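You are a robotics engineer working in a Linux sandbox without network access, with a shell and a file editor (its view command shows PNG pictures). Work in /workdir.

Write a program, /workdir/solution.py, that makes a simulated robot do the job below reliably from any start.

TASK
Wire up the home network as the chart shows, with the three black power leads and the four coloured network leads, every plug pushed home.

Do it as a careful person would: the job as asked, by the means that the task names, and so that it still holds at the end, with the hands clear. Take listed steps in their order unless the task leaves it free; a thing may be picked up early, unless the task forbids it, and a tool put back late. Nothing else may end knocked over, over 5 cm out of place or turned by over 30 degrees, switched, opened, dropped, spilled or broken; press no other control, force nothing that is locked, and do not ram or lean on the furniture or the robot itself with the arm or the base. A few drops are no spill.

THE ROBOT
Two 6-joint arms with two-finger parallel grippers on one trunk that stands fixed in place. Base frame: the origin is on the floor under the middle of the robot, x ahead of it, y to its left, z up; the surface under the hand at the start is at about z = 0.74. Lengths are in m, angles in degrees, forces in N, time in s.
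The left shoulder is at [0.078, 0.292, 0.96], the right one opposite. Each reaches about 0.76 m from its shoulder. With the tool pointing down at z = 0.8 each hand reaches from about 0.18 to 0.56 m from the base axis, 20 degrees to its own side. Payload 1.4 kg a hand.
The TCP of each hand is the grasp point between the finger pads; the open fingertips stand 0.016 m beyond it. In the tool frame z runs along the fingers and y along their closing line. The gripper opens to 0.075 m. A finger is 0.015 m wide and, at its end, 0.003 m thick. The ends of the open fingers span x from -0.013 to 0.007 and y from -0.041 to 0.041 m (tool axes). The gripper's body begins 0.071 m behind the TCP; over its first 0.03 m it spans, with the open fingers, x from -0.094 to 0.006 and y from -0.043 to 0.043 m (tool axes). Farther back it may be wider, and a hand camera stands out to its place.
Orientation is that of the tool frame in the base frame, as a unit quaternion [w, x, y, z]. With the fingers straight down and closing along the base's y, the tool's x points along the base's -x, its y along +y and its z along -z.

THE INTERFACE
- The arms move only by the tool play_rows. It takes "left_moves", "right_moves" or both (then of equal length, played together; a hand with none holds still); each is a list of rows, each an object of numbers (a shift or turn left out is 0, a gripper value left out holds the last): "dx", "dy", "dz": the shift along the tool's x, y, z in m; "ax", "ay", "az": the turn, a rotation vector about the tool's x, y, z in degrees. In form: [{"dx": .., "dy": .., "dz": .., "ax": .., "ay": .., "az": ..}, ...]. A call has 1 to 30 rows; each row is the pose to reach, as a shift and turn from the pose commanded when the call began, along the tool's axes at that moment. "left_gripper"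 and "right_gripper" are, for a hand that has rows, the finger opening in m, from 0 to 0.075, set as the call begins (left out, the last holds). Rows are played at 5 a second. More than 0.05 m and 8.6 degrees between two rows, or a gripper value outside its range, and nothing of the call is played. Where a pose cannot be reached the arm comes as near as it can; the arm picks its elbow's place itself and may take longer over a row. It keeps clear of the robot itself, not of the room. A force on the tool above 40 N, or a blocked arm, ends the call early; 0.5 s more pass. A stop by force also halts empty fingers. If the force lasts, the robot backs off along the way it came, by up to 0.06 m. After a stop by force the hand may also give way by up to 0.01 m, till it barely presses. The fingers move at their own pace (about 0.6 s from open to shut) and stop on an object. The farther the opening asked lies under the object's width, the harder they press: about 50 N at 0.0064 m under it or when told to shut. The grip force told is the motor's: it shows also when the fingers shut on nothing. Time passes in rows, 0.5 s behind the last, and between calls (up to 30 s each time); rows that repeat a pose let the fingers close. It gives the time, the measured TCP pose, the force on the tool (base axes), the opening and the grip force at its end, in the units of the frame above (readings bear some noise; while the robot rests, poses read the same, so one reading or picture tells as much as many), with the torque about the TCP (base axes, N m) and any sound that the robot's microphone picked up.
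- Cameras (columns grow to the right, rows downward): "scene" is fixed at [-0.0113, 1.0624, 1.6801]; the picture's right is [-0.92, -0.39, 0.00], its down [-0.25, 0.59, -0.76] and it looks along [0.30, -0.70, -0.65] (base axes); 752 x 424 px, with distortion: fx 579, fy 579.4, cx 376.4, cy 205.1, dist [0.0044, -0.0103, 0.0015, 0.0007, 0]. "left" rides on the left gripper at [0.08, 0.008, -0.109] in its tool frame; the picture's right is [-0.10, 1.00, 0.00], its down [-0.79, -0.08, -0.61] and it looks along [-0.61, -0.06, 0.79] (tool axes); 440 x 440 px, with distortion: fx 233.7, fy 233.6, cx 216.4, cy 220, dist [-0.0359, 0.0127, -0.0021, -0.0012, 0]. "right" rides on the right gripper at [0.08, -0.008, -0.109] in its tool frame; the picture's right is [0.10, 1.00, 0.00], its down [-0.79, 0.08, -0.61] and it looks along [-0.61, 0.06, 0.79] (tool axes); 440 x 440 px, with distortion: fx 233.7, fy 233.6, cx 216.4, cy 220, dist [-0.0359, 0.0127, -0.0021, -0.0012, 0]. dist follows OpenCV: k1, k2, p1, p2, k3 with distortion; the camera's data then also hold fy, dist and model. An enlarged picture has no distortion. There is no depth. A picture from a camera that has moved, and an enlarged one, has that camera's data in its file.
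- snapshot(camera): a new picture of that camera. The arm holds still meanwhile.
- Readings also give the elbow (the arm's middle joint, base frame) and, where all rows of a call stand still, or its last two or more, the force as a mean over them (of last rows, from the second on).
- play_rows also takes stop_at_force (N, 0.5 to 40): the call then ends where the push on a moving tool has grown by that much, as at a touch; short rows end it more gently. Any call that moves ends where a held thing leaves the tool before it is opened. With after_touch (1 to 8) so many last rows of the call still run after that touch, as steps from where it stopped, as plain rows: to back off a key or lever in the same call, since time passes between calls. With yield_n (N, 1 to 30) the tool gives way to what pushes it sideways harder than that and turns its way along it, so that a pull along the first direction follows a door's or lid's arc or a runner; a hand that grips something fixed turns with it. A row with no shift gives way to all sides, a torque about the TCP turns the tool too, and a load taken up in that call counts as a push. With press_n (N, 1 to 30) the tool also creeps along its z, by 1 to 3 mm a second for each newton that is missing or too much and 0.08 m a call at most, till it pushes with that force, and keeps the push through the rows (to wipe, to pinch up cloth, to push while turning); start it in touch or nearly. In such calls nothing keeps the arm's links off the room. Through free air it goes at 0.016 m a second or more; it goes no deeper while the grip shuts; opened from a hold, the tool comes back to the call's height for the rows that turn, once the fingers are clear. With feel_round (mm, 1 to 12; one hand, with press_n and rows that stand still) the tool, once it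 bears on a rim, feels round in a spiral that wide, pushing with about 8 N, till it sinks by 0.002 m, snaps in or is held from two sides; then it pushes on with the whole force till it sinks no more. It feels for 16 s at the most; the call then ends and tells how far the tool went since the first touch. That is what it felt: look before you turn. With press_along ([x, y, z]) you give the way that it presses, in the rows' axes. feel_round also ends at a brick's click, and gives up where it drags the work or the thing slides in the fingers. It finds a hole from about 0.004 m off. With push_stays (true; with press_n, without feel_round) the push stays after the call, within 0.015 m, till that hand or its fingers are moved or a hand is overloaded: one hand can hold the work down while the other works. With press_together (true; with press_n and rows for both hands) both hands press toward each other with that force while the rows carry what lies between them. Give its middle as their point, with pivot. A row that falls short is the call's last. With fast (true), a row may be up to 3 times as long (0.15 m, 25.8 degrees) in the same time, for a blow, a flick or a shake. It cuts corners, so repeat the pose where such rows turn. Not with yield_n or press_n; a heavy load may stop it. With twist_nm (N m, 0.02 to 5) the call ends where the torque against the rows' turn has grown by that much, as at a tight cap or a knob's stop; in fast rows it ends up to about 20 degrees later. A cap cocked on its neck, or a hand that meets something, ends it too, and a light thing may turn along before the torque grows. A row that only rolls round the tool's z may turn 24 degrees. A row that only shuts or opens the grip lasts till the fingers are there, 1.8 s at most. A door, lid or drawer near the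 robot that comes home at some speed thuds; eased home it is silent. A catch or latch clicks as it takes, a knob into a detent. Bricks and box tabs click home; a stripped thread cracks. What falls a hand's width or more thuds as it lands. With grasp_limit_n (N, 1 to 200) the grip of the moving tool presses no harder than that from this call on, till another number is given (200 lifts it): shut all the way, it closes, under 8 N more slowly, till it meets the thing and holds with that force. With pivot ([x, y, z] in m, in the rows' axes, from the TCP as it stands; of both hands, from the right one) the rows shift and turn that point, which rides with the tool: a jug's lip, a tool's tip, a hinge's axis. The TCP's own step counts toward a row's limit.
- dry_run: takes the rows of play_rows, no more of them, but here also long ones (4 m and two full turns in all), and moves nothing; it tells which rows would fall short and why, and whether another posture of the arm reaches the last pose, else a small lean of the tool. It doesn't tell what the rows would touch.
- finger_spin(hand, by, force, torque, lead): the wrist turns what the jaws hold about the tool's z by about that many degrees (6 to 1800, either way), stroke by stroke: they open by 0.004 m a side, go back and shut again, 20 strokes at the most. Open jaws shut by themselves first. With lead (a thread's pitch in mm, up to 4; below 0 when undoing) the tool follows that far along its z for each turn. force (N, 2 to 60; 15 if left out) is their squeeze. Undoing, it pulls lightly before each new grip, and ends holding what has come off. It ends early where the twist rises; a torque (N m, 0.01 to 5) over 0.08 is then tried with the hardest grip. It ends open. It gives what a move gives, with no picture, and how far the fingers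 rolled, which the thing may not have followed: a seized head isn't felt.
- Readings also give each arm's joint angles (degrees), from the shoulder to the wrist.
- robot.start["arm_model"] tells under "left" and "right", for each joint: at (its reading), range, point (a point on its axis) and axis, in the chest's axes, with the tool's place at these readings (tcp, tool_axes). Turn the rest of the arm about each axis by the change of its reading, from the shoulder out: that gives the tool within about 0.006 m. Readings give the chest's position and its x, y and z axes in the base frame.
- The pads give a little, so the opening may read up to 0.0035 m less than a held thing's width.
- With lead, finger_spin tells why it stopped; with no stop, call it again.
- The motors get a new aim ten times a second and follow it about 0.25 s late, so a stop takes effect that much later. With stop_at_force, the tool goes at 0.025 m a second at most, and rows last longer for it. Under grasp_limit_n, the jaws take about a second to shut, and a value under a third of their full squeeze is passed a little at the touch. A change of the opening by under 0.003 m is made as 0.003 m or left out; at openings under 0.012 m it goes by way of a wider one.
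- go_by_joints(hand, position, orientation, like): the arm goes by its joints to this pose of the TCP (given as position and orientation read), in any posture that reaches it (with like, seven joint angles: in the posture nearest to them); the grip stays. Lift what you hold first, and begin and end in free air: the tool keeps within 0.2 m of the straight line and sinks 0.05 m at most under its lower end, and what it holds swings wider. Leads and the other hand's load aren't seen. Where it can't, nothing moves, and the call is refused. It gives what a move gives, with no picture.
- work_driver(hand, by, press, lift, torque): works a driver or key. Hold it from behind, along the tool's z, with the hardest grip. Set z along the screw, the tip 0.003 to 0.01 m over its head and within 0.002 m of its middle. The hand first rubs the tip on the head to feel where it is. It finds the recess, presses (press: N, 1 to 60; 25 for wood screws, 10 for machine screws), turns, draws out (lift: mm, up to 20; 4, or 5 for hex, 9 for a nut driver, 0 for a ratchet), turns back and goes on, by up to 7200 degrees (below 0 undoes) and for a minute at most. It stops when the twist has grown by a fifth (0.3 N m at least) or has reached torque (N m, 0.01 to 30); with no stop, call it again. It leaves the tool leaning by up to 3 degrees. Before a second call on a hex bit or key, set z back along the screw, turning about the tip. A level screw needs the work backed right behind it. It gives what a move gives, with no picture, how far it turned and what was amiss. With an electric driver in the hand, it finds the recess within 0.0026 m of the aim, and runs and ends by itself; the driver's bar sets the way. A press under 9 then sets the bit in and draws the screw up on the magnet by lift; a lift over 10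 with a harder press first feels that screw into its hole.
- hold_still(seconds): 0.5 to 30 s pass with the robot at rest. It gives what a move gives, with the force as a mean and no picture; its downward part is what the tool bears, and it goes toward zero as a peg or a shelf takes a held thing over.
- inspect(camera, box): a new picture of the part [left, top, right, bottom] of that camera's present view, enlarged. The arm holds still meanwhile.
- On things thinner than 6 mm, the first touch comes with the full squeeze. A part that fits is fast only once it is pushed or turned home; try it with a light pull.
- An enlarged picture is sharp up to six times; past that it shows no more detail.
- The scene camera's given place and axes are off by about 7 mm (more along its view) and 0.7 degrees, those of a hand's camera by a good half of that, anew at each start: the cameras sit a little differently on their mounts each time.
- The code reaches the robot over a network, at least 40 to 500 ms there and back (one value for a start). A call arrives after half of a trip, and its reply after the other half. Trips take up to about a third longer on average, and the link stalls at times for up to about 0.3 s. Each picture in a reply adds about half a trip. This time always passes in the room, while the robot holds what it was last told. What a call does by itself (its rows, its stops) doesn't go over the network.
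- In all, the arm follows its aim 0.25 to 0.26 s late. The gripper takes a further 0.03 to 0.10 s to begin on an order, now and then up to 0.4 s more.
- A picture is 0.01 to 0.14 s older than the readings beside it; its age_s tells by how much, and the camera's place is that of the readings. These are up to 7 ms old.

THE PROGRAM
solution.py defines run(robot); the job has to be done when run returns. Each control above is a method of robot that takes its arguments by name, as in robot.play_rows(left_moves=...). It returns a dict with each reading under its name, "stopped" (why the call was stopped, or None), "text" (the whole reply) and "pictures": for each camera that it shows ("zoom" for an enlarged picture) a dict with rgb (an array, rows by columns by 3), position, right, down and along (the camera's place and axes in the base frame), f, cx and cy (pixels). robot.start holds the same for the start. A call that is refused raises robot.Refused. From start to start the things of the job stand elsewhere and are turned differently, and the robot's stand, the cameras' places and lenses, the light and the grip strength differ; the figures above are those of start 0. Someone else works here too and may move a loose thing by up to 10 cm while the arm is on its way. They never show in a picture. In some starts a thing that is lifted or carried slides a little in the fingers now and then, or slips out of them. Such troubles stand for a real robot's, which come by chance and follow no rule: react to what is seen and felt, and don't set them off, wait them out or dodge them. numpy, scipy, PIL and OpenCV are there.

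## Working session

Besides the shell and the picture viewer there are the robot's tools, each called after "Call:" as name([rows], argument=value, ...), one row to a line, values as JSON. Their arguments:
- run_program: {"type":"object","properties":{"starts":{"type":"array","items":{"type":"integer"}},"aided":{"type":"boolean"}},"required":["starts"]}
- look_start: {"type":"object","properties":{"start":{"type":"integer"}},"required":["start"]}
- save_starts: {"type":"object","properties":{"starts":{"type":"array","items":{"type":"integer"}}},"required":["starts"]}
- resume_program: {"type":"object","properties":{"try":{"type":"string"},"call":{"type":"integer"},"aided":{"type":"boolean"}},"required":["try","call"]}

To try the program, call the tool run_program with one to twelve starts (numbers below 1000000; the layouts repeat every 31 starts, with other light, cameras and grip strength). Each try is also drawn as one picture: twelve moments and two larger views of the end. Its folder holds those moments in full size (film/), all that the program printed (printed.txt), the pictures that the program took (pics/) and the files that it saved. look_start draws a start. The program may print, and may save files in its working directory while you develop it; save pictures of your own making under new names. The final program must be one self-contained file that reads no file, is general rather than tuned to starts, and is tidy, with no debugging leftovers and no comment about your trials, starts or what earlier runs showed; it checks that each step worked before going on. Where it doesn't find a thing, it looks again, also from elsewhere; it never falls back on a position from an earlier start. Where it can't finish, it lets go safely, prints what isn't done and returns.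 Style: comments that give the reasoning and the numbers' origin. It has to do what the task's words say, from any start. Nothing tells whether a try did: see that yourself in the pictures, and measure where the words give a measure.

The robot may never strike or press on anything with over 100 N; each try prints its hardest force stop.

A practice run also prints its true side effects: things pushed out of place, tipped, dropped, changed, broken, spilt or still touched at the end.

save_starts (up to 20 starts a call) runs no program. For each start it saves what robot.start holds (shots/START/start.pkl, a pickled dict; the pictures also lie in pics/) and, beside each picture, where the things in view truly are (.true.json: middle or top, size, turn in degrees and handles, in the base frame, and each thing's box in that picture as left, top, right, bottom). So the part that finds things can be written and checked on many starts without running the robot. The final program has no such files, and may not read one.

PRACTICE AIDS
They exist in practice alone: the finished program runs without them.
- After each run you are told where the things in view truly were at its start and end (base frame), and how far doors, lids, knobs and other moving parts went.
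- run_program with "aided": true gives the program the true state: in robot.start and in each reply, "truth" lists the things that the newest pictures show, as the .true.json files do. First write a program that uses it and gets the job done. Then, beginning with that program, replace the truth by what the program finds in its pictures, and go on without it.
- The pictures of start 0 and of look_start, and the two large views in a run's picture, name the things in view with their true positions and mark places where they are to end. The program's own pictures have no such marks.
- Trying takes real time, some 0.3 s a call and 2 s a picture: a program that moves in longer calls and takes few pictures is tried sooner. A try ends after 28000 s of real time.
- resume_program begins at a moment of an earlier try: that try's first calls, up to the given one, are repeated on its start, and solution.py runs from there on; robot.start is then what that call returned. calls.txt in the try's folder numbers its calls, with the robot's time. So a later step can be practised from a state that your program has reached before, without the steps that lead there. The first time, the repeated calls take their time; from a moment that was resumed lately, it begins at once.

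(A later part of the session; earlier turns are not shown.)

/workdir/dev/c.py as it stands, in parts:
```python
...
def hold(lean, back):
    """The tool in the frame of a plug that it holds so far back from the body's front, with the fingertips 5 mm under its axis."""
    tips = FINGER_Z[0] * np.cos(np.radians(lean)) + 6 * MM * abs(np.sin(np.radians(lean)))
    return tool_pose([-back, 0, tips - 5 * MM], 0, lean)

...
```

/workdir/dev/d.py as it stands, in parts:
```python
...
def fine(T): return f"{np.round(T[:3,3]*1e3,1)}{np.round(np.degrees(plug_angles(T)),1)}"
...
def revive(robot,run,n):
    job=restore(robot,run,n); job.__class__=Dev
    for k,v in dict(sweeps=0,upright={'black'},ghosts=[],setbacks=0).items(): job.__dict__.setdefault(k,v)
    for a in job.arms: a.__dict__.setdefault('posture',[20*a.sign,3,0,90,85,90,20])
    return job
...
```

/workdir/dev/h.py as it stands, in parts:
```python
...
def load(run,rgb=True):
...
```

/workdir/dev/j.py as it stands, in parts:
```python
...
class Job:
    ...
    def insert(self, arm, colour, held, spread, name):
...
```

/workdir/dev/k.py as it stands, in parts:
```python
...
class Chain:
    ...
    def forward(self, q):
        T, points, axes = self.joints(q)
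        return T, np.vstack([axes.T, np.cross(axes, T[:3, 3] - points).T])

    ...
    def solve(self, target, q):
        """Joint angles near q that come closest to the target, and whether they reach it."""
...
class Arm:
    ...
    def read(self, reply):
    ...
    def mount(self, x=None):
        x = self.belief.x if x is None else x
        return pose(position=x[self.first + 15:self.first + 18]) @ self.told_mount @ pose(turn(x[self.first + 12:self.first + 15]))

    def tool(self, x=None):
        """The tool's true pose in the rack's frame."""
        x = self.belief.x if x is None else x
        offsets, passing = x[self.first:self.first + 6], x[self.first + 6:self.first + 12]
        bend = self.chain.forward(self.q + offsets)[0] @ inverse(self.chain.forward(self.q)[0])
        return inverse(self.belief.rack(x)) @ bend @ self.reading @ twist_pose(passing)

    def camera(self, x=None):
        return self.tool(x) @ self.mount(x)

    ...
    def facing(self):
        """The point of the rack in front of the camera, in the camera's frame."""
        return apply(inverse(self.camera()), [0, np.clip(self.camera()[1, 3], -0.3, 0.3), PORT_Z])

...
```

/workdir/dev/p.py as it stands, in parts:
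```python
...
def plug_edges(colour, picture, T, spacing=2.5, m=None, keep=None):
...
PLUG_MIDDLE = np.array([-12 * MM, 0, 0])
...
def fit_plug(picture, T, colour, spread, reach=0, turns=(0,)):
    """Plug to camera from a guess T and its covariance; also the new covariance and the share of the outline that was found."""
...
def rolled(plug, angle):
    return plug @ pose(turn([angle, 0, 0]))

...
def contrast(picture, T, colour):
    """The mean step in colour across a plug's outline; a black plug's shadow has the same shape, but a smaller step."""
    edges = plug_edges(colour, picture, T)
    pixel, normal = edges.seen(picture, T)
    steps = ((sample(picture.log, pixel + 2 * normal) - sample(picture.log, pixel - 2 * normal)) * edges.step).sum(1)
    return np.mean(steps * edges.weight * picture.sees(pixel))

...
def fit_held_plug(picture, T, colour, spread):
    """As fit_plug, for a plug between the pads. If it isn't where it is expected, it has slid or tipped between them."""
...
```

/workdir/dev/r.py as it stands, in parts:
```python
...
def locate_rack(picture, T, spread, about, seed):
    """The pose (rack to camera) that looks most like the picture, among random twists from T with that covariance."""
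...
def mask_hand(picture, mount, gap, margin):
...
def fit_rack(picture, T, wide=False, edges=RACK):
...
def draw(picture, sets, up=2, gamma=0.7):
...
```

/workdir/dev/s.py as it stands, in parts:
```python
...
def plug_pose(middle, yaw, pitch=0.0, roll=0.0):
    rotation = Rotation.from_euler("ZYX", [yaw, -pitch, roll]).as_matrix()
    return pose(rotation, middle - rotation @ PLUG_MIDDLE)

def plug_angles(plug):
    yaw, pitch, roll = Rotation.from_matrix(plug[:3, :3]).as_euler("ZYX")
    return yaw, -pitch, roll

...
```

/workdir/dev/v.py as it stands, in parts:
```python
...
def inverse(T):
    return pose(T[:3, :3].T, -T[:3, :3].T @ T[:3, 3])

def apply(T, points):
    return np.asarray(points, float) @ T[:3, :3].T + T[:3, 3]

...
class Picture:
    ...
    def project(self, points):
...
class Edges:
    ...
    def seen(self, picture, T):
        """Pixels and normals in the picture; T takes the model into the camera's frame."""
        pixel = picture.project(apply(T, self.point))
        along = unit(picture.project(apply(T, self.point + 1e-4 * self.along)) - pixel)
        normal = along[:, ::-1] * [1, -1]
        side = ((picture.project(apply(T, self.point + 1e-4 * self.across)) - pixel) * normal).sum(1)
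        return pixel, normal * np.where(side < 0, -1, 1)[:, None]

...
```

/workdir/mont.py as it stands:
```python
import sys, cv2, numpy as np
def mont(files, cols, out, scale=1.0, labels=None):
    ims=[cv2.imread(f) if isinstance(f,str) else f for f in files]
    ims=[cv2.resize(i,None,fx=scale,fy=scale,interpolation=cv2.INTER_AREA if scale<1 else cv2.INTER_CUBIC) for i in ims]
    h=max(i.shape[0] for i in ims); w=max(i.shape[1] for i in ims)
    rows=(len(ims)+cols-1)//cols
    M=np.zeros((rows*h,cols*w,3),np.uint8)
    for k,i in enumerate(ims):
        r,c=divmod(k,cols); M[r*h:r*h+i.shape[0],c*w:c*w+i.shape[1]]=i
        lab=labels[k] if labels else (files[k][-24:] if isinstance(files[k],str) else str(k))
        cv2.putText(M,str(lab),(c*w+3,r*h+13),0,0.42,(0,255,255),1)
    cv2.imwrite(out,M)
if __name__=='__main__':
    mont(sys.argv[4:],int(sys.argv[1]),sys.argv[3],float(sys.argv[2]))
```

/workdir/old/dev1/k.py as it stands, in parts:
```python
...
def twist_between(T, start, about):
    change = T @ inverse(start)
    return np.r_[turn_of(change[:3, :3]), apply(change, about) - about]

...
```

View /workdir/tmp/a.png

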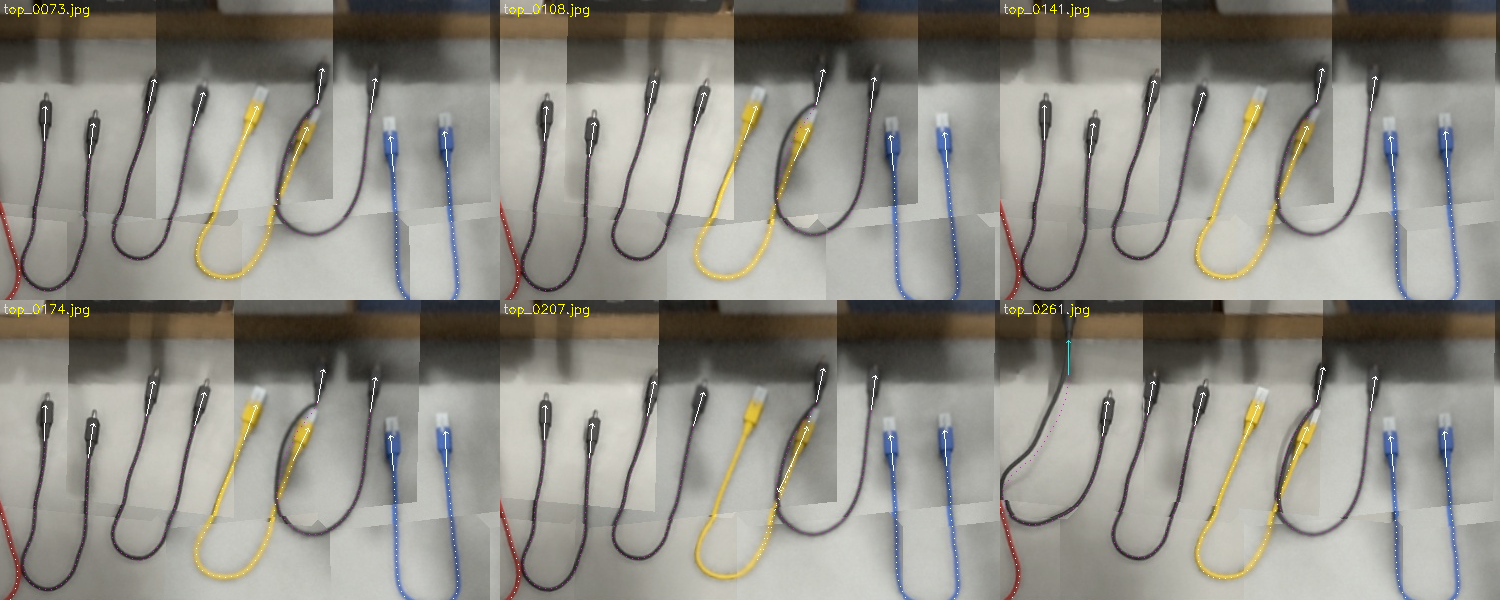

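```bash
cd /workdir/dev; python - <<'E'
from h import load
import numpy as np
for run,a,b in (('027_start6',76,84),('027_start28',77,83),('027_start28',112,116),('027_start18',762,769)):
    L=load('/workdir/runs/'+run,False); print(run)
    for n in range(a,b):
        name,kw,r=L[n]
        s='left' if 'left_moves' in kw or kw.get('camera')=='left' or kw.get('hand')=='left' else 'right'
        extra=[l for l in r['text'].split('\n') if not l.startswith(('left_','right_','clock','chest')) and 'joints allow' not in l]
        print(n,name,s,len(kw.get(s+'_moves',[])),r.get(s+'_position'),r.get(s+'_force'),r.get(s+'_joint angles'),str(extra)[:260] if name=='play_rows' else '')
E
```

```text
027_start6
76 play_rows left 8 [0.5029, 0.3233, 0.8388] [-2.2, 0.3, 0.2] [-2.9, 40.5, 0.0, 81.3, 45.0, 89.8, -1.4] []
77 snapshot left 0 None None None 
78 inspect left 0 None None None 
79 play_rows left 13 [0.5122, 0.0095, 0.8463] [-1.6, 0.5, 0.5] [31.8, 73.3, 0.0, 18.0, 75.7, 95.0, 31.9] []
80 snapshot left 0 None None None 
81 inspect left 0 None None None 
82 play_rows left 18 [0.4922, 0.0214, 0.8044] [-30.3, 18.5, -8.3] [31.8, 75.3, 0.0, 23.5, 75.3, 94.9, 31.9] ['stops so far: 1, the hardest at 40 N', 'stopped in row 1 (left hand): the force on the tool passed its limit at 40 N (the readings are from after the stop); the commanded pose is now the measured one']
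83 go_by_joints left 0 [0.2819, 0.4287, 0.9867] [2.2, 0.9, 0.7] [-25.7, 2.8, 0.0, 99.9, 74.9, 90.2, -25.8] 
027_start28
77 play_rows right 13 [0.4616, -0.1272, 0.8414] [0.8, -0.1, 0.5] [22.1, 38.2, 0.0, 84.6, 43.8, 92.0, 20.1] []
78 snapshot right 0 None None None 
79 inspect right 0 None None None 
80 play_rows right 8 [0.4952, 0.015, 0.8438] [-3.9, -2.5, 0.7] [34.7, 69.6, 0.0, 26.1, 70.9, 94.1, 32.1] []
81 snapshot right 0 None None None 
82 inspect right 0 None None None 
027_start28
112 play_rows left 13 [0.2603, 0.4337, 0.9838] [-0.2, -0.4, -2.0] [-28.5, 2.1, 0.0, 101.9, 76.6, 91.0, -25.4] []
113 play_rows right 18 [0.488, 0.0179, 0.8416] [-3.9, -3.3, -1.5] [35.2, 67.7, 0.0, 30.3, 69.1, 93.7, 32.5] []
114 snapshot right 0 None None None 
115 inspect right 0 None None None 
027_start18
762 inspect right 0 None None None 
763 play_rows right 3 [0.3938, -0.3102, 0.7948] [-0.2, -0.2, 1.7] [-4.8, 12.3, 0.0, 147.5, -18.6, 81.2, -10.7] []
764 snapshot right 0 None None None 
765 inspect right 0 None None None 
766 play_rows right 3 [0.3926, -0.3121, 0.7701] [-0.7, -1.3, 1.3] [-5.7, 18.7, 0.0, 148.2, -25.0, 79.7, -11.7] []
767 play_rows right 4 [0.3928, -0.312, 0.7678] [-1.3, 0.0, 3.7] [-5.8, 19.3, 0.0, 148.2, -25.6, 79.5, -11.6] ['stops so far: 1, the hardest at 44 N', 'stopped in row 3 (right hand): the force on the tool passed its limit at 44 N (the readings are from after the stop); the commanded pose is now the measured one']
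768 play_rows right 3 [0.3928, -0.3112, 0.7696] [0.6, -0.3, -0.6] [-5.6, 18.9, 0.0, 148.3, -25.4, 79.7, -11.6] ['stops so far: 1, the hardest at 44 N']
```

```bash
cd /workdir/dev; cat > t32.py <<'E'
from d import *
from h import load
import sys; sys.path.insert(0,'/workdir'); from mont import mont
ims=[]
for run,n in (('027_start28',82),('027_start28',115),('027_start6',81)):
    L=load('/workdir/runs/'+run,False)
    pic,T,colour,spread,reach,cam=pickle.load(open(f'/workdir/runs/{run}/lying_{n:04d}.pkl','rb'))
    cks=sorted(int(f[-8:-4]) for f in glob.glob(f'/workdir/runs/{run}/ck_*.pkl')); job=revive(None,run,max(c for c in cks if c<n))
    side,p=list(L[n-1][2]['pictures'].items())[0]; arm=job.arms[side=='right']; arm.read(L[n-2][2])
    p['rgb']=cv2.imread(f"/workdir/runs/{run}/pics/{p['file']}")[...,::-1].copy(); w=Picture(p)
    print(np.round(w.reported[:3,3]*1e3,1),np.round(pic.reported[:3,3]*1e3,1),np.round((arm.reading@arm.told_mount)[:3,3]*1e3,1),'cam used',fine(cam),'prior',fine(arm.camera()))
    print('  fk',np.round((arm.chain.forward(arm.q)[0][:3,3]-arm.reading[:3,3])*1e3,1),np.round(np.degrees(job.belief.x[arm.first:arm.first+6]),1),np.round(np.degrees(np.sqrt(np.diag(job.belief.P)[arm.first:arm.first+6])),2), np.degrees(arm.chain.range).round().tolist())
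    ims.append(draw(w,[(RACK,inverse(cam),(255,0,0)),(RACK,inverse(arm.camera()),(0,255,0))],1)[...,::-1])
mont(ims,3,'/workdir/tmp/a.png',1)
E
rm -f ../tmp/a.png; python t32.py
```

```text
[392.1  -2.4 930.3] [390.9  -3.6 929.3] [392.7  -2.7 930.9] cam used [-151.6   16.8  192.9][ 96.5  -0.9 131.9] prior [-150.5   15.3  194.4][ 96.6  -0.8 132. ]
  fk [-0.3  0.1  0.1] [-1.5  0.7  0.6  3.2  1.5  2.2] [0.15 0.2  0.28 0.25 0.12 0.19] [[-148.0, 173.0], [-88.0, 118.0], [2.0, 175.0], [-88.0, 88.0], [2.0, 178.0], [-118.0, 118.0]]
[385.8  -0.6 930.4] [385.6  -0.8 930.5] [386.7  -0.4 929.9] cam used [-157.4   17.7  193.8][ 96.7  -0.7 132.8] prior [-156.5   17.9  193.2][ 96.8  -0.7 132.6]
  fk [ 0.1 -0.2  0.4] [-1.4  0.6  0.8  3.   1.6  2.1] [0.12 0.15 0.23 0.22 0.09 0.17] [[-148.0, 173.0], [-88.0, 118.0], [2.0, 175.0], [-88.0, 88.0], [2.0, 178.0], [-118.0, 118.0]]
[408.5  21.2 934.1] [407.2  22.4 931.8] [408.6  21.3 932.8] cam used [-140.7   50.7  198.7][ 83.5   0.5 131.6] prior [-140.2   50.6  198.1][ 83.5   0.7 131.8]
  fk [-0.  -0.1 -0. ] [-1.3  0.4  1.5  1.5  0.4 -0.9] [0.14 0.22 0.33 0.28 0.11 0.18] [[-148.0, 173.0], [-88.0, 118.0], [2.0, 175.0], [-88.0, 88.0], [2.0, 178.0], [-118.0, 118.0]]
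```

View /workdir/tmp/a.png

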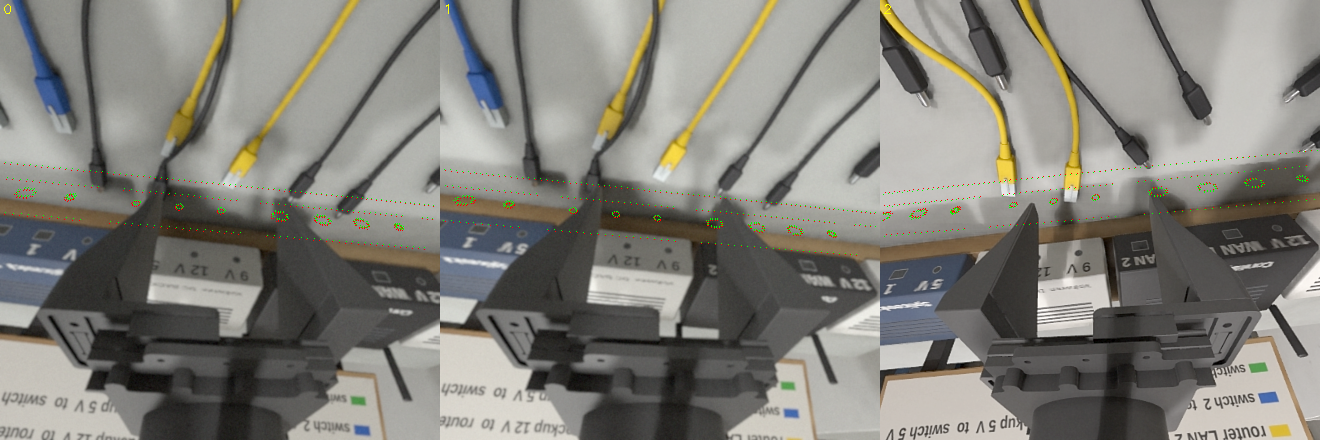

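```bash
cd /workdir/dev; cat > t33.py <<'E'
from d import *
from h import load
import k as K
for run,n in (('027_start28',82),('027_start28',115),('027_start28',79),('027_start6',81),('027_start6',78)):
    L=load('/workdir/runs/'+run,False)
    cks=sorted(int(f[-8:-4]) for f in glob.glob(f'/workdir/runs/{run}/ck_*.pkl')); job=revive(None,run,max(c for c in cks if c<n))
    side,p=list(L[n-1][2]['pictures'].items())[0]; arm=job.arms[side=='right']; arm.read(L[n-2][2])
    p['rgb']=cv2.imread(f"/workdir/runs/{run}/pics/{p['file']}")[...,::-1].copy(); w=Picture(p); mask_hand(w,arm.mount(),0.075,4*MM)
    T=inverse(arm.camera()); best=None
    for seed in range(2):
        F=locate_rack(w,T,np.diag([0.08]*3+[0.02]*3)**2,arm.facing(),seed)
        for wide in (False,True):
            f=fit_rack(w,F,wide)
            if best is None or f[1]>best[1]: best=f
    true=inverse(best[0])@inverse(arm.mount()); t=twist_between(true,arm.tool(),arm.tool()[:3,3])
    J=arm.chain.forward(arm.q)[1]
    print(run,n,np.degrees(arm.q).round(),'share',round(best[2],2),'turn',np.degrees(t[:3]),'shift',t[3:]*1e3,'joints',np.degrees(np.linalg.solve(J.T@J+1e-4*np.eye(6),J.T@t)),p.get('age_s'))
E
python t33.py
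```

```text
027_start28 82 [35. 70. 26. 71. 94. 32.] share 0.52 turn [-4.51  2.53 -1.52] shift [-30.43 -13.58 -26.46] joints [  1.4  -13.53  32.35 -13.97   2.88   2.32] 0.049
027_start28 115 [35. 68. 30. 69. 94. 32.] share 0.62 turn [-2.28  2.77 -0.04] shift [-17.8  -11.66 -17.95] joints [ 0.17 -5.14 13.92 -5.17  0.3   0.14] 0.034
027_start28 79 [22. 38. 85. 44. 92. 20.] share 0.62 turn [-0.24 -0.87 -0.19] shift [-1.06  2.07 -1.76] joints [ 0.51 -0.56  1.39 -1.52  0.69  0.56] 0.045
027_start6 81 [32. 73. 18. 76. 95. 32.] share 0.46 turn [ 1.13  2.4  -2.61] shift [-45.38  16.37 -20.2 ] joints [  1.   -41.43  87.08 -42.82  -0.65  -1.51] 0.045
027_start6 78 [-3. 40. 81. 45. 90. -1.] share 0.39 turn [-5.01 -4.93 -4.77] shift [-14.79  13.17   2.66] joints [-3.73 -7.66 12.7  -9.68 -7.05 -7.08] 0.03
```

```bash
cd /workdir/dev; cat > t34.py <<'E'
from d import *
from h import load
R=[]
for run in ('027_start28','027_start6','027_start9','026_start9'):
    L=load('/workdir/runs/'+run,False)
    cks=sorted(int(f[-8:-4]) for f in glob.glob(f'/workdir/runs/{run}/ck_*.pkl')); job=revive(None,run,cks[2]); seen=set()
    for n in range(50,len(L)):
        if L[n][0]!='snapshot' or L[n-1][0]!='play_rows': continue
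        side,p=list(L[n][2]['pictures'].items())[0]; arm=job.arms[side=='right']; arm.read(L[n-1][2]); e=np.degrees(arm.q[2])
        key=(side,int(e/4))
        if e>80 or key in seen: continue
        seen.add(key)
        p['rgb']=cv2.imread(f"/workdir/runs/{run}/pics/{p['file']}")[...,::-1].copy(); w=Picture(p); mask_hand(w,arm.mount(),arm.gap,4*MM)
        T=inverse(arm.camera()); best=fit_rack(w,T,False)
        if best[2]<0.6: best=max(best,fit_rack(w,T,True),fit_rack(w,locate_rack(w,T,np.diag([0.06]*3+[0.015]*3)**2,arm.facing(),0),True),key=lambda f:f[1])
        true=inverse(best[0])@inverse(arm.mount()); t=twist_between(true,arm.tool(),arm.tool()[:3,3])
        R.append((e,f"{run} {n} {side} {np.degrees(arm.q).round()} share {best[2]:.2f} turn {np.degrees(t[:3]).round(1)} shift {(t[3:]*1e3).round(1)} gap {arm.gap}"))
for e,s in sorted(R): print(s)
E
python t34.py
```

```text
027_start6 80 left [32. 73. 18. 76. 95. 32.] share 0.48 turn [ 1.4 -0.3 -2.4] shift [-46.6  15.4 -24.7] gap 0.0749
027_start9 1050 left [ 38.  67.  24.  72. 106.  35.] share 0.43 turn [-1.9 -3.4  0.5] shift [ 5.5 -8.  19.4] gap 0.0749
027_start28 81 right [35. 70. 26. 71. 94. 32.] share 0.48 turn [-5.1  2.6 -2.2] shift [-33.  -12.9 -25.1] gap 0.075
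027_start6 116 right [30. 69. 29. 74. 94. 30.] share 0.65 turn [-0.  -0.5  0.2] shift [-0.8  0.  -2.5] gap 0.0749
027_start28 114 right [35. 68. 30. 69. 94. 32.] share 0.63 turn [-2.3  2.9 -0. ] shift [-17.9 -11.5 -17.9] gap 0.075
027_start28 1023 left [ 38.  61.  35.  64. 106.  36.] share 0.71 turn [ 0.  -0.3  0. ] shift [-2.6  1.4 -1.3] gap 0.075
027_start28 2475 right [ 37.  62.  37.  75. 102.  82.] share 0.68 turn [-1.  -1.2 -0.6] shift [-4.2  0.5 -2.1] gap 0.0399
027_start9 549 right [40. 64. 38. 67. 97. 35.] share 0.67 turn [-0.1 -0.5  0.1] shift [-1.  -3.9 -2. ] gap 0.0745
026_start9 932 left [38. 63. 40. 72. 97. 36.] share 0.43 turn [ 0.3 -1.1 -0.1] shift [-7.6  0.1 -3. ] gap 0.0745
027_start9 710 right [35. 61. 43. 64. 97. 31.] share 0.70 turn [-0.1 -0.4  0.2] shift [-1.3 -1.9 -1.3] gap 0.0749
027_start28 2478 right [ 37.  65.  43.  65. 102.  78.] share 0.73 turn [-0.   0.3  0.2] shift [-2.6 -0.6 -0.9] gap 0.0221
027_start28 885 right [ 48.  58.  46.  47.  66. -42.] share 0.38 turn [ 0.1 -0.5 -0.2] shift [-2.9 -3.7 -3.6] gap 0.0397
027_start9 598 right [33. 59. 46. 62. 96. 29.] share 0.62 turn [-0.1 -0.8 -0. ] shift [-0.8 -2.8 -1.1] gap 0.0745
027_start28 1471 left [ 47.  63.  46.  74.  77. -97.] share 0.11 turn [ 4.5 -4.2  1.6] shift [ 42.6  -6.4 -16.9] gap 0.0185
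026_start9 528 right [33. 58. 48. 61. 96. 29.] share 0.70 turn [-0.1 -0.4  0.2] shift [-1.2 -1.1 -0.7] gap 0.0749
027_start6 97 left [ 47.  50.  48.  64. 105.  46.] share 0.81 turn [ 0.1 -0.4  0.1] shift [-1.2  2.9  0. ] gap 0.0749
027_start28 2128 right [32. 62. 48. 66. 89. -3.] share 0.54 turn [ 0.6 -1.7  0.2] shift [-5.6  0.  -0.7] gap 0.0176
027_start9 689 right [33. 58. 49. 61. 96. 29.] share 0.64 turn [-0.1 -0.6  0.2] shift [-2.  -0.9 -1.7] gap 0.0749
027_start6 384 right [31. 59. 49. 56. 99. 29.] share 0.61 turn [-0.2 -0.1  0.1] shift [-0.5  0.6 -1. ] gap 0.0745
027_start9 1047 left [ 35.  53.  51.  58. 105.  31.] share 0.46 turn [ 0.1 -1.   0. ] shift [-7.3  0.4 -0.2] gap 0.0749
027_start6 296 left [ 33.  56.  52.  51. 100.  32.] share 0.98 turn [ 0.  -0.2  0. ] shift [-2.1 -0.3  0.6] gap 0.0745
027_start28 348 left [ 5. 56. 53. 61. 91.  5.] share 0.60 turn [-0.3 -0.6  0.1] shift [-1.1  0.5 -0.2] gap 0.075
027_start9 117 right [32. 56. 53. 59. 96. 28.] share 0.88 turn [-0.1 -0.5  0.1] shift [-1.5 -0.6 -0.3] gap 0.0749
027_start28 2161 right [ 38.  51.  53.  51. 104.  34.] share 0.51 turn [-0.3 -0.8 -0.3] shift [-3.1 -1.5 -1.9] gap 0.075
026_start9 844 left [ 40.  60.  54.  69.  91. 113.] share 0.62 turn [ 0.5 -0.8 -0.3] shift [-2.6  6.5 -4.9] gap 0.0184
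026_start9 871 left [ 40.  58.  58.  68.  92. 110.] share 0.60 turn [ 0.5 -0.8 -0.4] shift [-2.1  5.7 -5.3] gap 0.0176
027_start28 1087 left [ 55.  56.  59.  66.  90. -64.] share 0.00 turn [-0.2 -0.3 -0.5] shift [ 2.   1.9 -3.7] gap 0.0183
026_start9 81 right [34. 52. 59. 56. 96. 29.] share 0.85 turn [-0.1 -0.5 -0.1] shift [-0.7 -2.  -0.6] gap 0.0749
027_start6 574 right [46. 38. 59. 79. 93. 46.] share 0.59 turn [-0.   0.   0.1] shift [ 1.7 -0.8  1.5] gap 0.0749
027_start9 81 right [34. 52. 59. 56. 96. 30.] share 0.90 turn [-0.2 -0.4 -0.2] shift [-0.2 -2.6 -0.6] gap 0.0749
027_start6 283 right [ 42.  43.  62.  60. 103.  40.] share 0.61 turn [ 0.  0. -0.] shift [ 1.  -1.8 -0.2] gap 0.0745
027_start28 213 right [32. 50. 63. 54. 93. 30.] share 0.63 turn [ 0.1 -1.  -0. ] shift [-2.6 -1.2 -2.2] gap 0.075
026_start9 889 right [38. 50. 63. 55. 98. 33.] share 0.41 turn [-0.2 -0.8  0.3] shift [-3.5 -3.1 -0.4] gap 0.0749
026_start9 636 left [ 39.  58.  63.  33. 112.  33.] share 0.64 turn [ 0.   0.  -0.4] shift [-4.3  0.  -2.1] gap 0.0108
027_start28 278 left [ 39.  58.  63.  31. 112.  35.] share 0.93 turn [ 0.1 -0.1 -0.1] shift [-1.5  0.3 -1. ] gap 0.0107
027_start9 927 left [ 39.  58.  64.  32. 113.  33.] share 0.45 turn [ 0.1 -1.4 -0.5] shift [-7.5 -1.5 -1.9] gap 0.0108
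027_start28 97 right [48. 35. 65. 72. 93. 46.] share 0.64 turn [0.  0.1 0. ] shift [ 0.1 -1.1  0.9] gap 0.075
027_start9 105 right [ 44.  40.  66.  54. 106.  38.] share 0.82 turn [-0.1 -0.2  0.4] shift [-2.2 -0.9 -1.6] gap 0.0749
026_start9 113 right [ 44.  40.  66.  54. 105.  38.] share 0.82 turn [-0.2 -0.2 -0.1] shift [-1.7 -2.3 -0.8] gap 0.0749
027_start6 219 right [ 3. 48. 67. 55. 89.  3.] share 0.68 turn [-0.3 -0.9 -0.1] shift [-1.9  1.4  0.3] gap 0.0749
027_start28 1969 left [44. 52. 67. 47. 95. 19.] share 0.53 turn [ 0.  -0.9 -0.6] shift [-3.9 -4.3 -2.5] gap 0.0181
027_start28 130 right [ 43.  39.  68.  53. 103.  40.] share 0.62 turn [-0.1 -0.2 -0.3] shift [-1.6 -1.3 -0.3] gap 0.075
027_start9 176 left [ 38.  38.  69.  58. 104.  35.] share 0.76 turn [ 0.3 -0.4  0.1] shift [-3.   1.7 -1.6] gap 0.0749
027_start6 113 right [ 2. 47. 69. 54. 89.  2.] share 0.68 turn [-0.3 -1.2 -0.2] shift [-1.6  0.1 -0.5] gap 0.0749
027_start6 433 left [28. 50. 71. 55. 89. 68.] share 1.00 turn [ 0.1 -0.4 -0.1] shift [0.5 1.7 0.2] gap 0.0175
026_start9 534 right [ 36.  50.  72.  41. 100.  33.] share 0.77 turn [-0.3  0.   0.2] shift [ 0.  -0.7 -0.1] gap 0.0281
027_start28 261 left [ 39.  37.  72.  55. 104.  38.] share 0.74 turn [ 0.  -0.3  0. ] shift [-2.2  1.2 -0.5] gap 0.075
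026_start9 167 left [ 35.  54.  72.  29. 110.  29.] share 0.96 turn [ 0.2 -0.1 -0.4] shift [-3.5 -1.2 -1.7] gap 0.0108
027_start9 158 left [ 36.  53.  73.  27. 110.  29.] share 0.96 turn [ 0.2 -0.1 -0.2] shift [-3.7 -0.6 -1.3] gap 0.0108
027_start6 1002 right [ 6. 44. 74. 52. 90.  7.] share 0.45 turn [-0.4 -1.4 -0.3] shift [-3.6  1.7  0.4] gap 0.0749
027_start28 412 left [ 36.  52.  74.  26. 110.  32.] share 0.78 turn [ 0.   0.  -0.2] shift [-1.3 -0.5 -0.5] gap 0.0107
027_start6 74 left [ 3. 44. 74. 49. 90.  4.] share 0.91 turn [-0.3 -0.4 -0.2] shift [-0.6 -1.1 -0.1] gap 0.0749
026_start9 78 right [31. 43. 75. 49. 95. 26.] share 0.85 turn [ 0.  -0.4  0.3] shift [ 0.2 -0.8 -0.9] gap 0.0749
027_start9 78 right [31. 43. 76. 49. 96. 27.] share 0.84 turn [-0.  -0.4  0.1] shift [ 0.3 -0.9 -0.8] gap 0.0749
027_start28 1319 right [ 8. 43. 76. 47. 90.  6.] share 0.49 turn [-0.1 -1.  -0.3] shift [-1.8  0.2 -0.2] gap 0.075
027_start6 353 left [ 40.  33.  77.  49. 103.  39.] share 0.74 turn [ 0.  -0.3  0.1] shift [-1.1  1.8  0. ] gap 0.0749
027_start9 648 right [ 40.  41.  78.  42. 115.  53.] share 0.54 turn [-0.1  0.1  0.3] shift [-0.6 -2.7 -0.9] gap 0.04
027_start9 147 left [ 34.  51.  78.  31. 117.  44.] share 0.84 turn [ 0.1 -0.2 -0.4] shift [-2.7 -0.8 -0.8] gap 0.0281
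027_start6 983 right [ 6. 47. 78. 55. 89. 13.] share 0.41 turn [-0.1 -0.7  0.4] shift [-1.2 -0.2  0.4] gap 0.0182
026_start9 74 left [ 2. 42. 79. 53. 92.  1.] share 0.84 turn [-0.2 -0.3 -0.2] shift [0.6 0.2 0.3] gap 0.0749
027_start28 219 right [ -8.  41.  80.  46.  87. -10.] share 0.61 turn [-0.9 -1.6 -0.7] shift [-4.2 -0.3  1.4] gap 0.075
027_start28 1600 left [ 46.  56.  80.   3. 126.  34.] share 0.60 turn [ 0.1  0.4 -0.4] shift [-1.3 -0.5 -1. ] gap 0.0107
```

```bash
cd /workdir/runs; cat > ../dev/tops.py <<'E'
import cv2,sys,glob
sys.path.insert(0,'/workdir')
from mont import mont
# tops.py ymax ymin cols scale run:n,n,... 
a,b=480-int(sys.argv[1]),480-int(sys.argv[2]); ims=[];ls=[]
for arg in sys.argv[5:]:
    run,ns=arg.split(':'); have=sorted(int(f[-8:-4]) for f in glob.glob(f'/workdir/runs/{run}/top_*'))
    for n in map(int,ns.split(',')):
        k=max([h for h in have if h<=n] or have[:1]); ims.append(cv2.imread(f'/workdir/runs/{run}/top_{k:04d}.jpg')[:320,a:b]); ls.append(f'{run[9:]}:{k}')
mont(ims,int(sys.argv[3]),'/workdir/tmp/a.png',float(sys.argv[4]),ls)
E
rm -f ../tmp/a.png; python ../dev/tops.py -130 -450 4 1.15 027_start30:523,559,579,602 027_start6:258,785,824,847
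```

```text
(no output)
```

View /workdir/tmp/a.png

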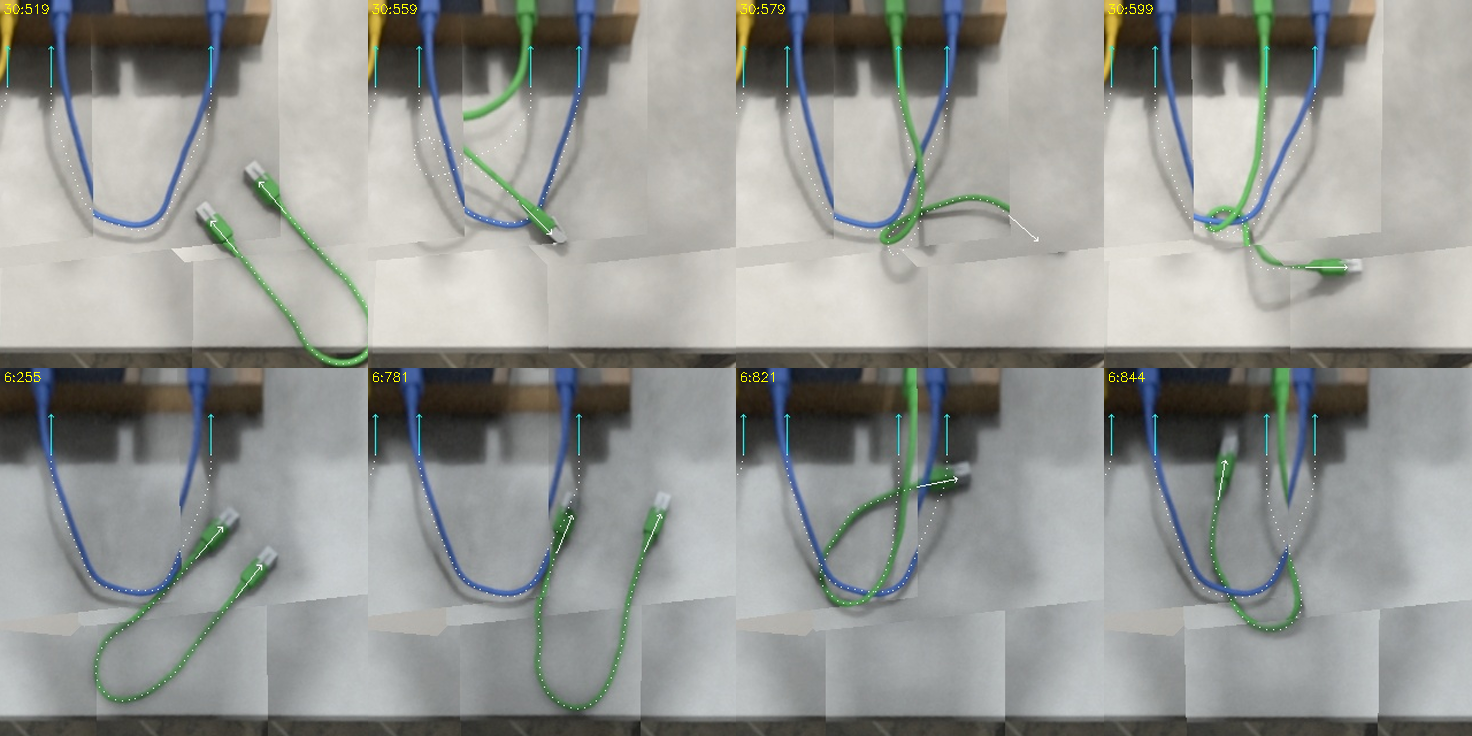

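```bash
cd /workdir/dev; cat > t35.py <<'E'
from d import *
import sys; sys.path.insert(0,'/workdir'); from mont import mont
ims=[];ls=[]
def crop(pic,F,colour):
    c=pic.project(apply(F,PLUG_MIDDLE)).round().astype(int); im=draw(pic,[(plug_edges(colour,pic,F,4),F,(0,255,0))],2,0.55)[...,::-1]
    return cv2.getRectSubPix(np.ascontiguousarray(im),(330,440),tuple(2.0*c))
for f in ('lying_0693','lying_0696'):
    pic,T,colour,spread,reach,cam=pickle.load(open(f'/workdir/runs/027_start28/{f}.pkl','rb'))
    if f=='lying_0696': T=inverse(cam)@plug_pose(apply(cam@T,PLUG_MIDDLE),plug_angles(cam@T)[0])
    for roll in (0,23):
        F,_,share=fit_plug(pic,rolled(T,np.radians(roll)),colour,spread,reach,(-0.12,0,0.12)); print(f,roll,fine(cam@F),round(share,2),round(contrast(pic,F,colour),3)); ims.append(crop(pic,F,colour))
for f in ('held_0602','held_0615','held_0617','held_0665'):
    f=sorted(g for g in glob.glob('/workdir/runs/027_start28/held_*') if g[-13:-4]>=f)[0]
    pic,T,colour,spread,mount=pickle.load(open(f,'rb'))
    F,_,share=fit_held_plug(pic,T,colour,spread); print(f,fine(hold(35,.02)@mount@T),fine(hold(35,.02)@mount@F),round(share,2)); ims.append(crop(pic,F,colour))
mont(ims,4,'/workdir/tmp/a.png',1)
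E
rm -f ../tmp/a.png; python t35.py; grep -E "^#(58[5-9]|59[0-9]|60[0-2]) " ../runs/027_start28/notes.txt | cut -c1-140
```

```text
lying_0693 0 [-25.7 -40.5   6.9][-6.7 -0.7 -9.5] 0.53 0.233
lying_0693 23 [-27.3 -40.2   8.2][-6.2  3.6 19.4] 0.6 0.285
lying_0696 0 [-27.2 -40.5   8.4][-6.2  0.1 -1. ] 0.5 0.022
lying_0696 23 [-27.6 -40.9   8. ][-6.2  0.5 22.3] 0.2 0.057
/workdir/runs/027_start28/held_0602.pkl [-0.8  0.  -1. ][ 0.  -0.2 -0. ] [3.3 0.1 0.6][-0.  -2.7 -0. ] 0.68
/workdir/runs/027_start28/held_0615.pkl [3.3 0.1 0.6][-0.  -2.7 -0. ] [ 3.8 -0.3 -1. ][-0.1 -4.7 -0.1] 0.56
/workdir/runs/027_start28/held_0617.pkl [3.3 0.1 0.6][-0.  -2.7 -0. ] [ 3.7 -0.1  0.8][ 0.2 -3.3 -0.1] 0.29
/workdir/runs/027_start28/held_1164.pkl [ 0.2 -0.  -0.4][ 0.  0. -0.] [ 1.1 -0.1  0.3][-0.4  1.6  0.1] 0.8
#585 PLAN black switch 5V right 0.0 (-37,-95,6|-9,-0) other (-27,-44,6|-13,-1)
#588   plug [-40.9 -93.8   6.4][-7.8  2.6  4.5] hand [ -2.9   3.1 -88.7][0.7 3.  4.7] 0.64
#591   plug [-40.7 -94.3   6.2][-8.   4.4  4. ] hand [ -2.3  -0.6 -35.1][0.3 1.6 3.6] 0.51
#591 grasp 0.0 0.028 0.0 0.0
#599 shut 0.0107 [ 0.6 -0.7  0.7] [-1.8  0.3  5.3]
#602   plug [-84.6 -97.1  76.5][ -0.8 -30.7  -0.1] hand [3.3 0.1 0.6][-0.  -2.7 -0. ] 0.68
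```

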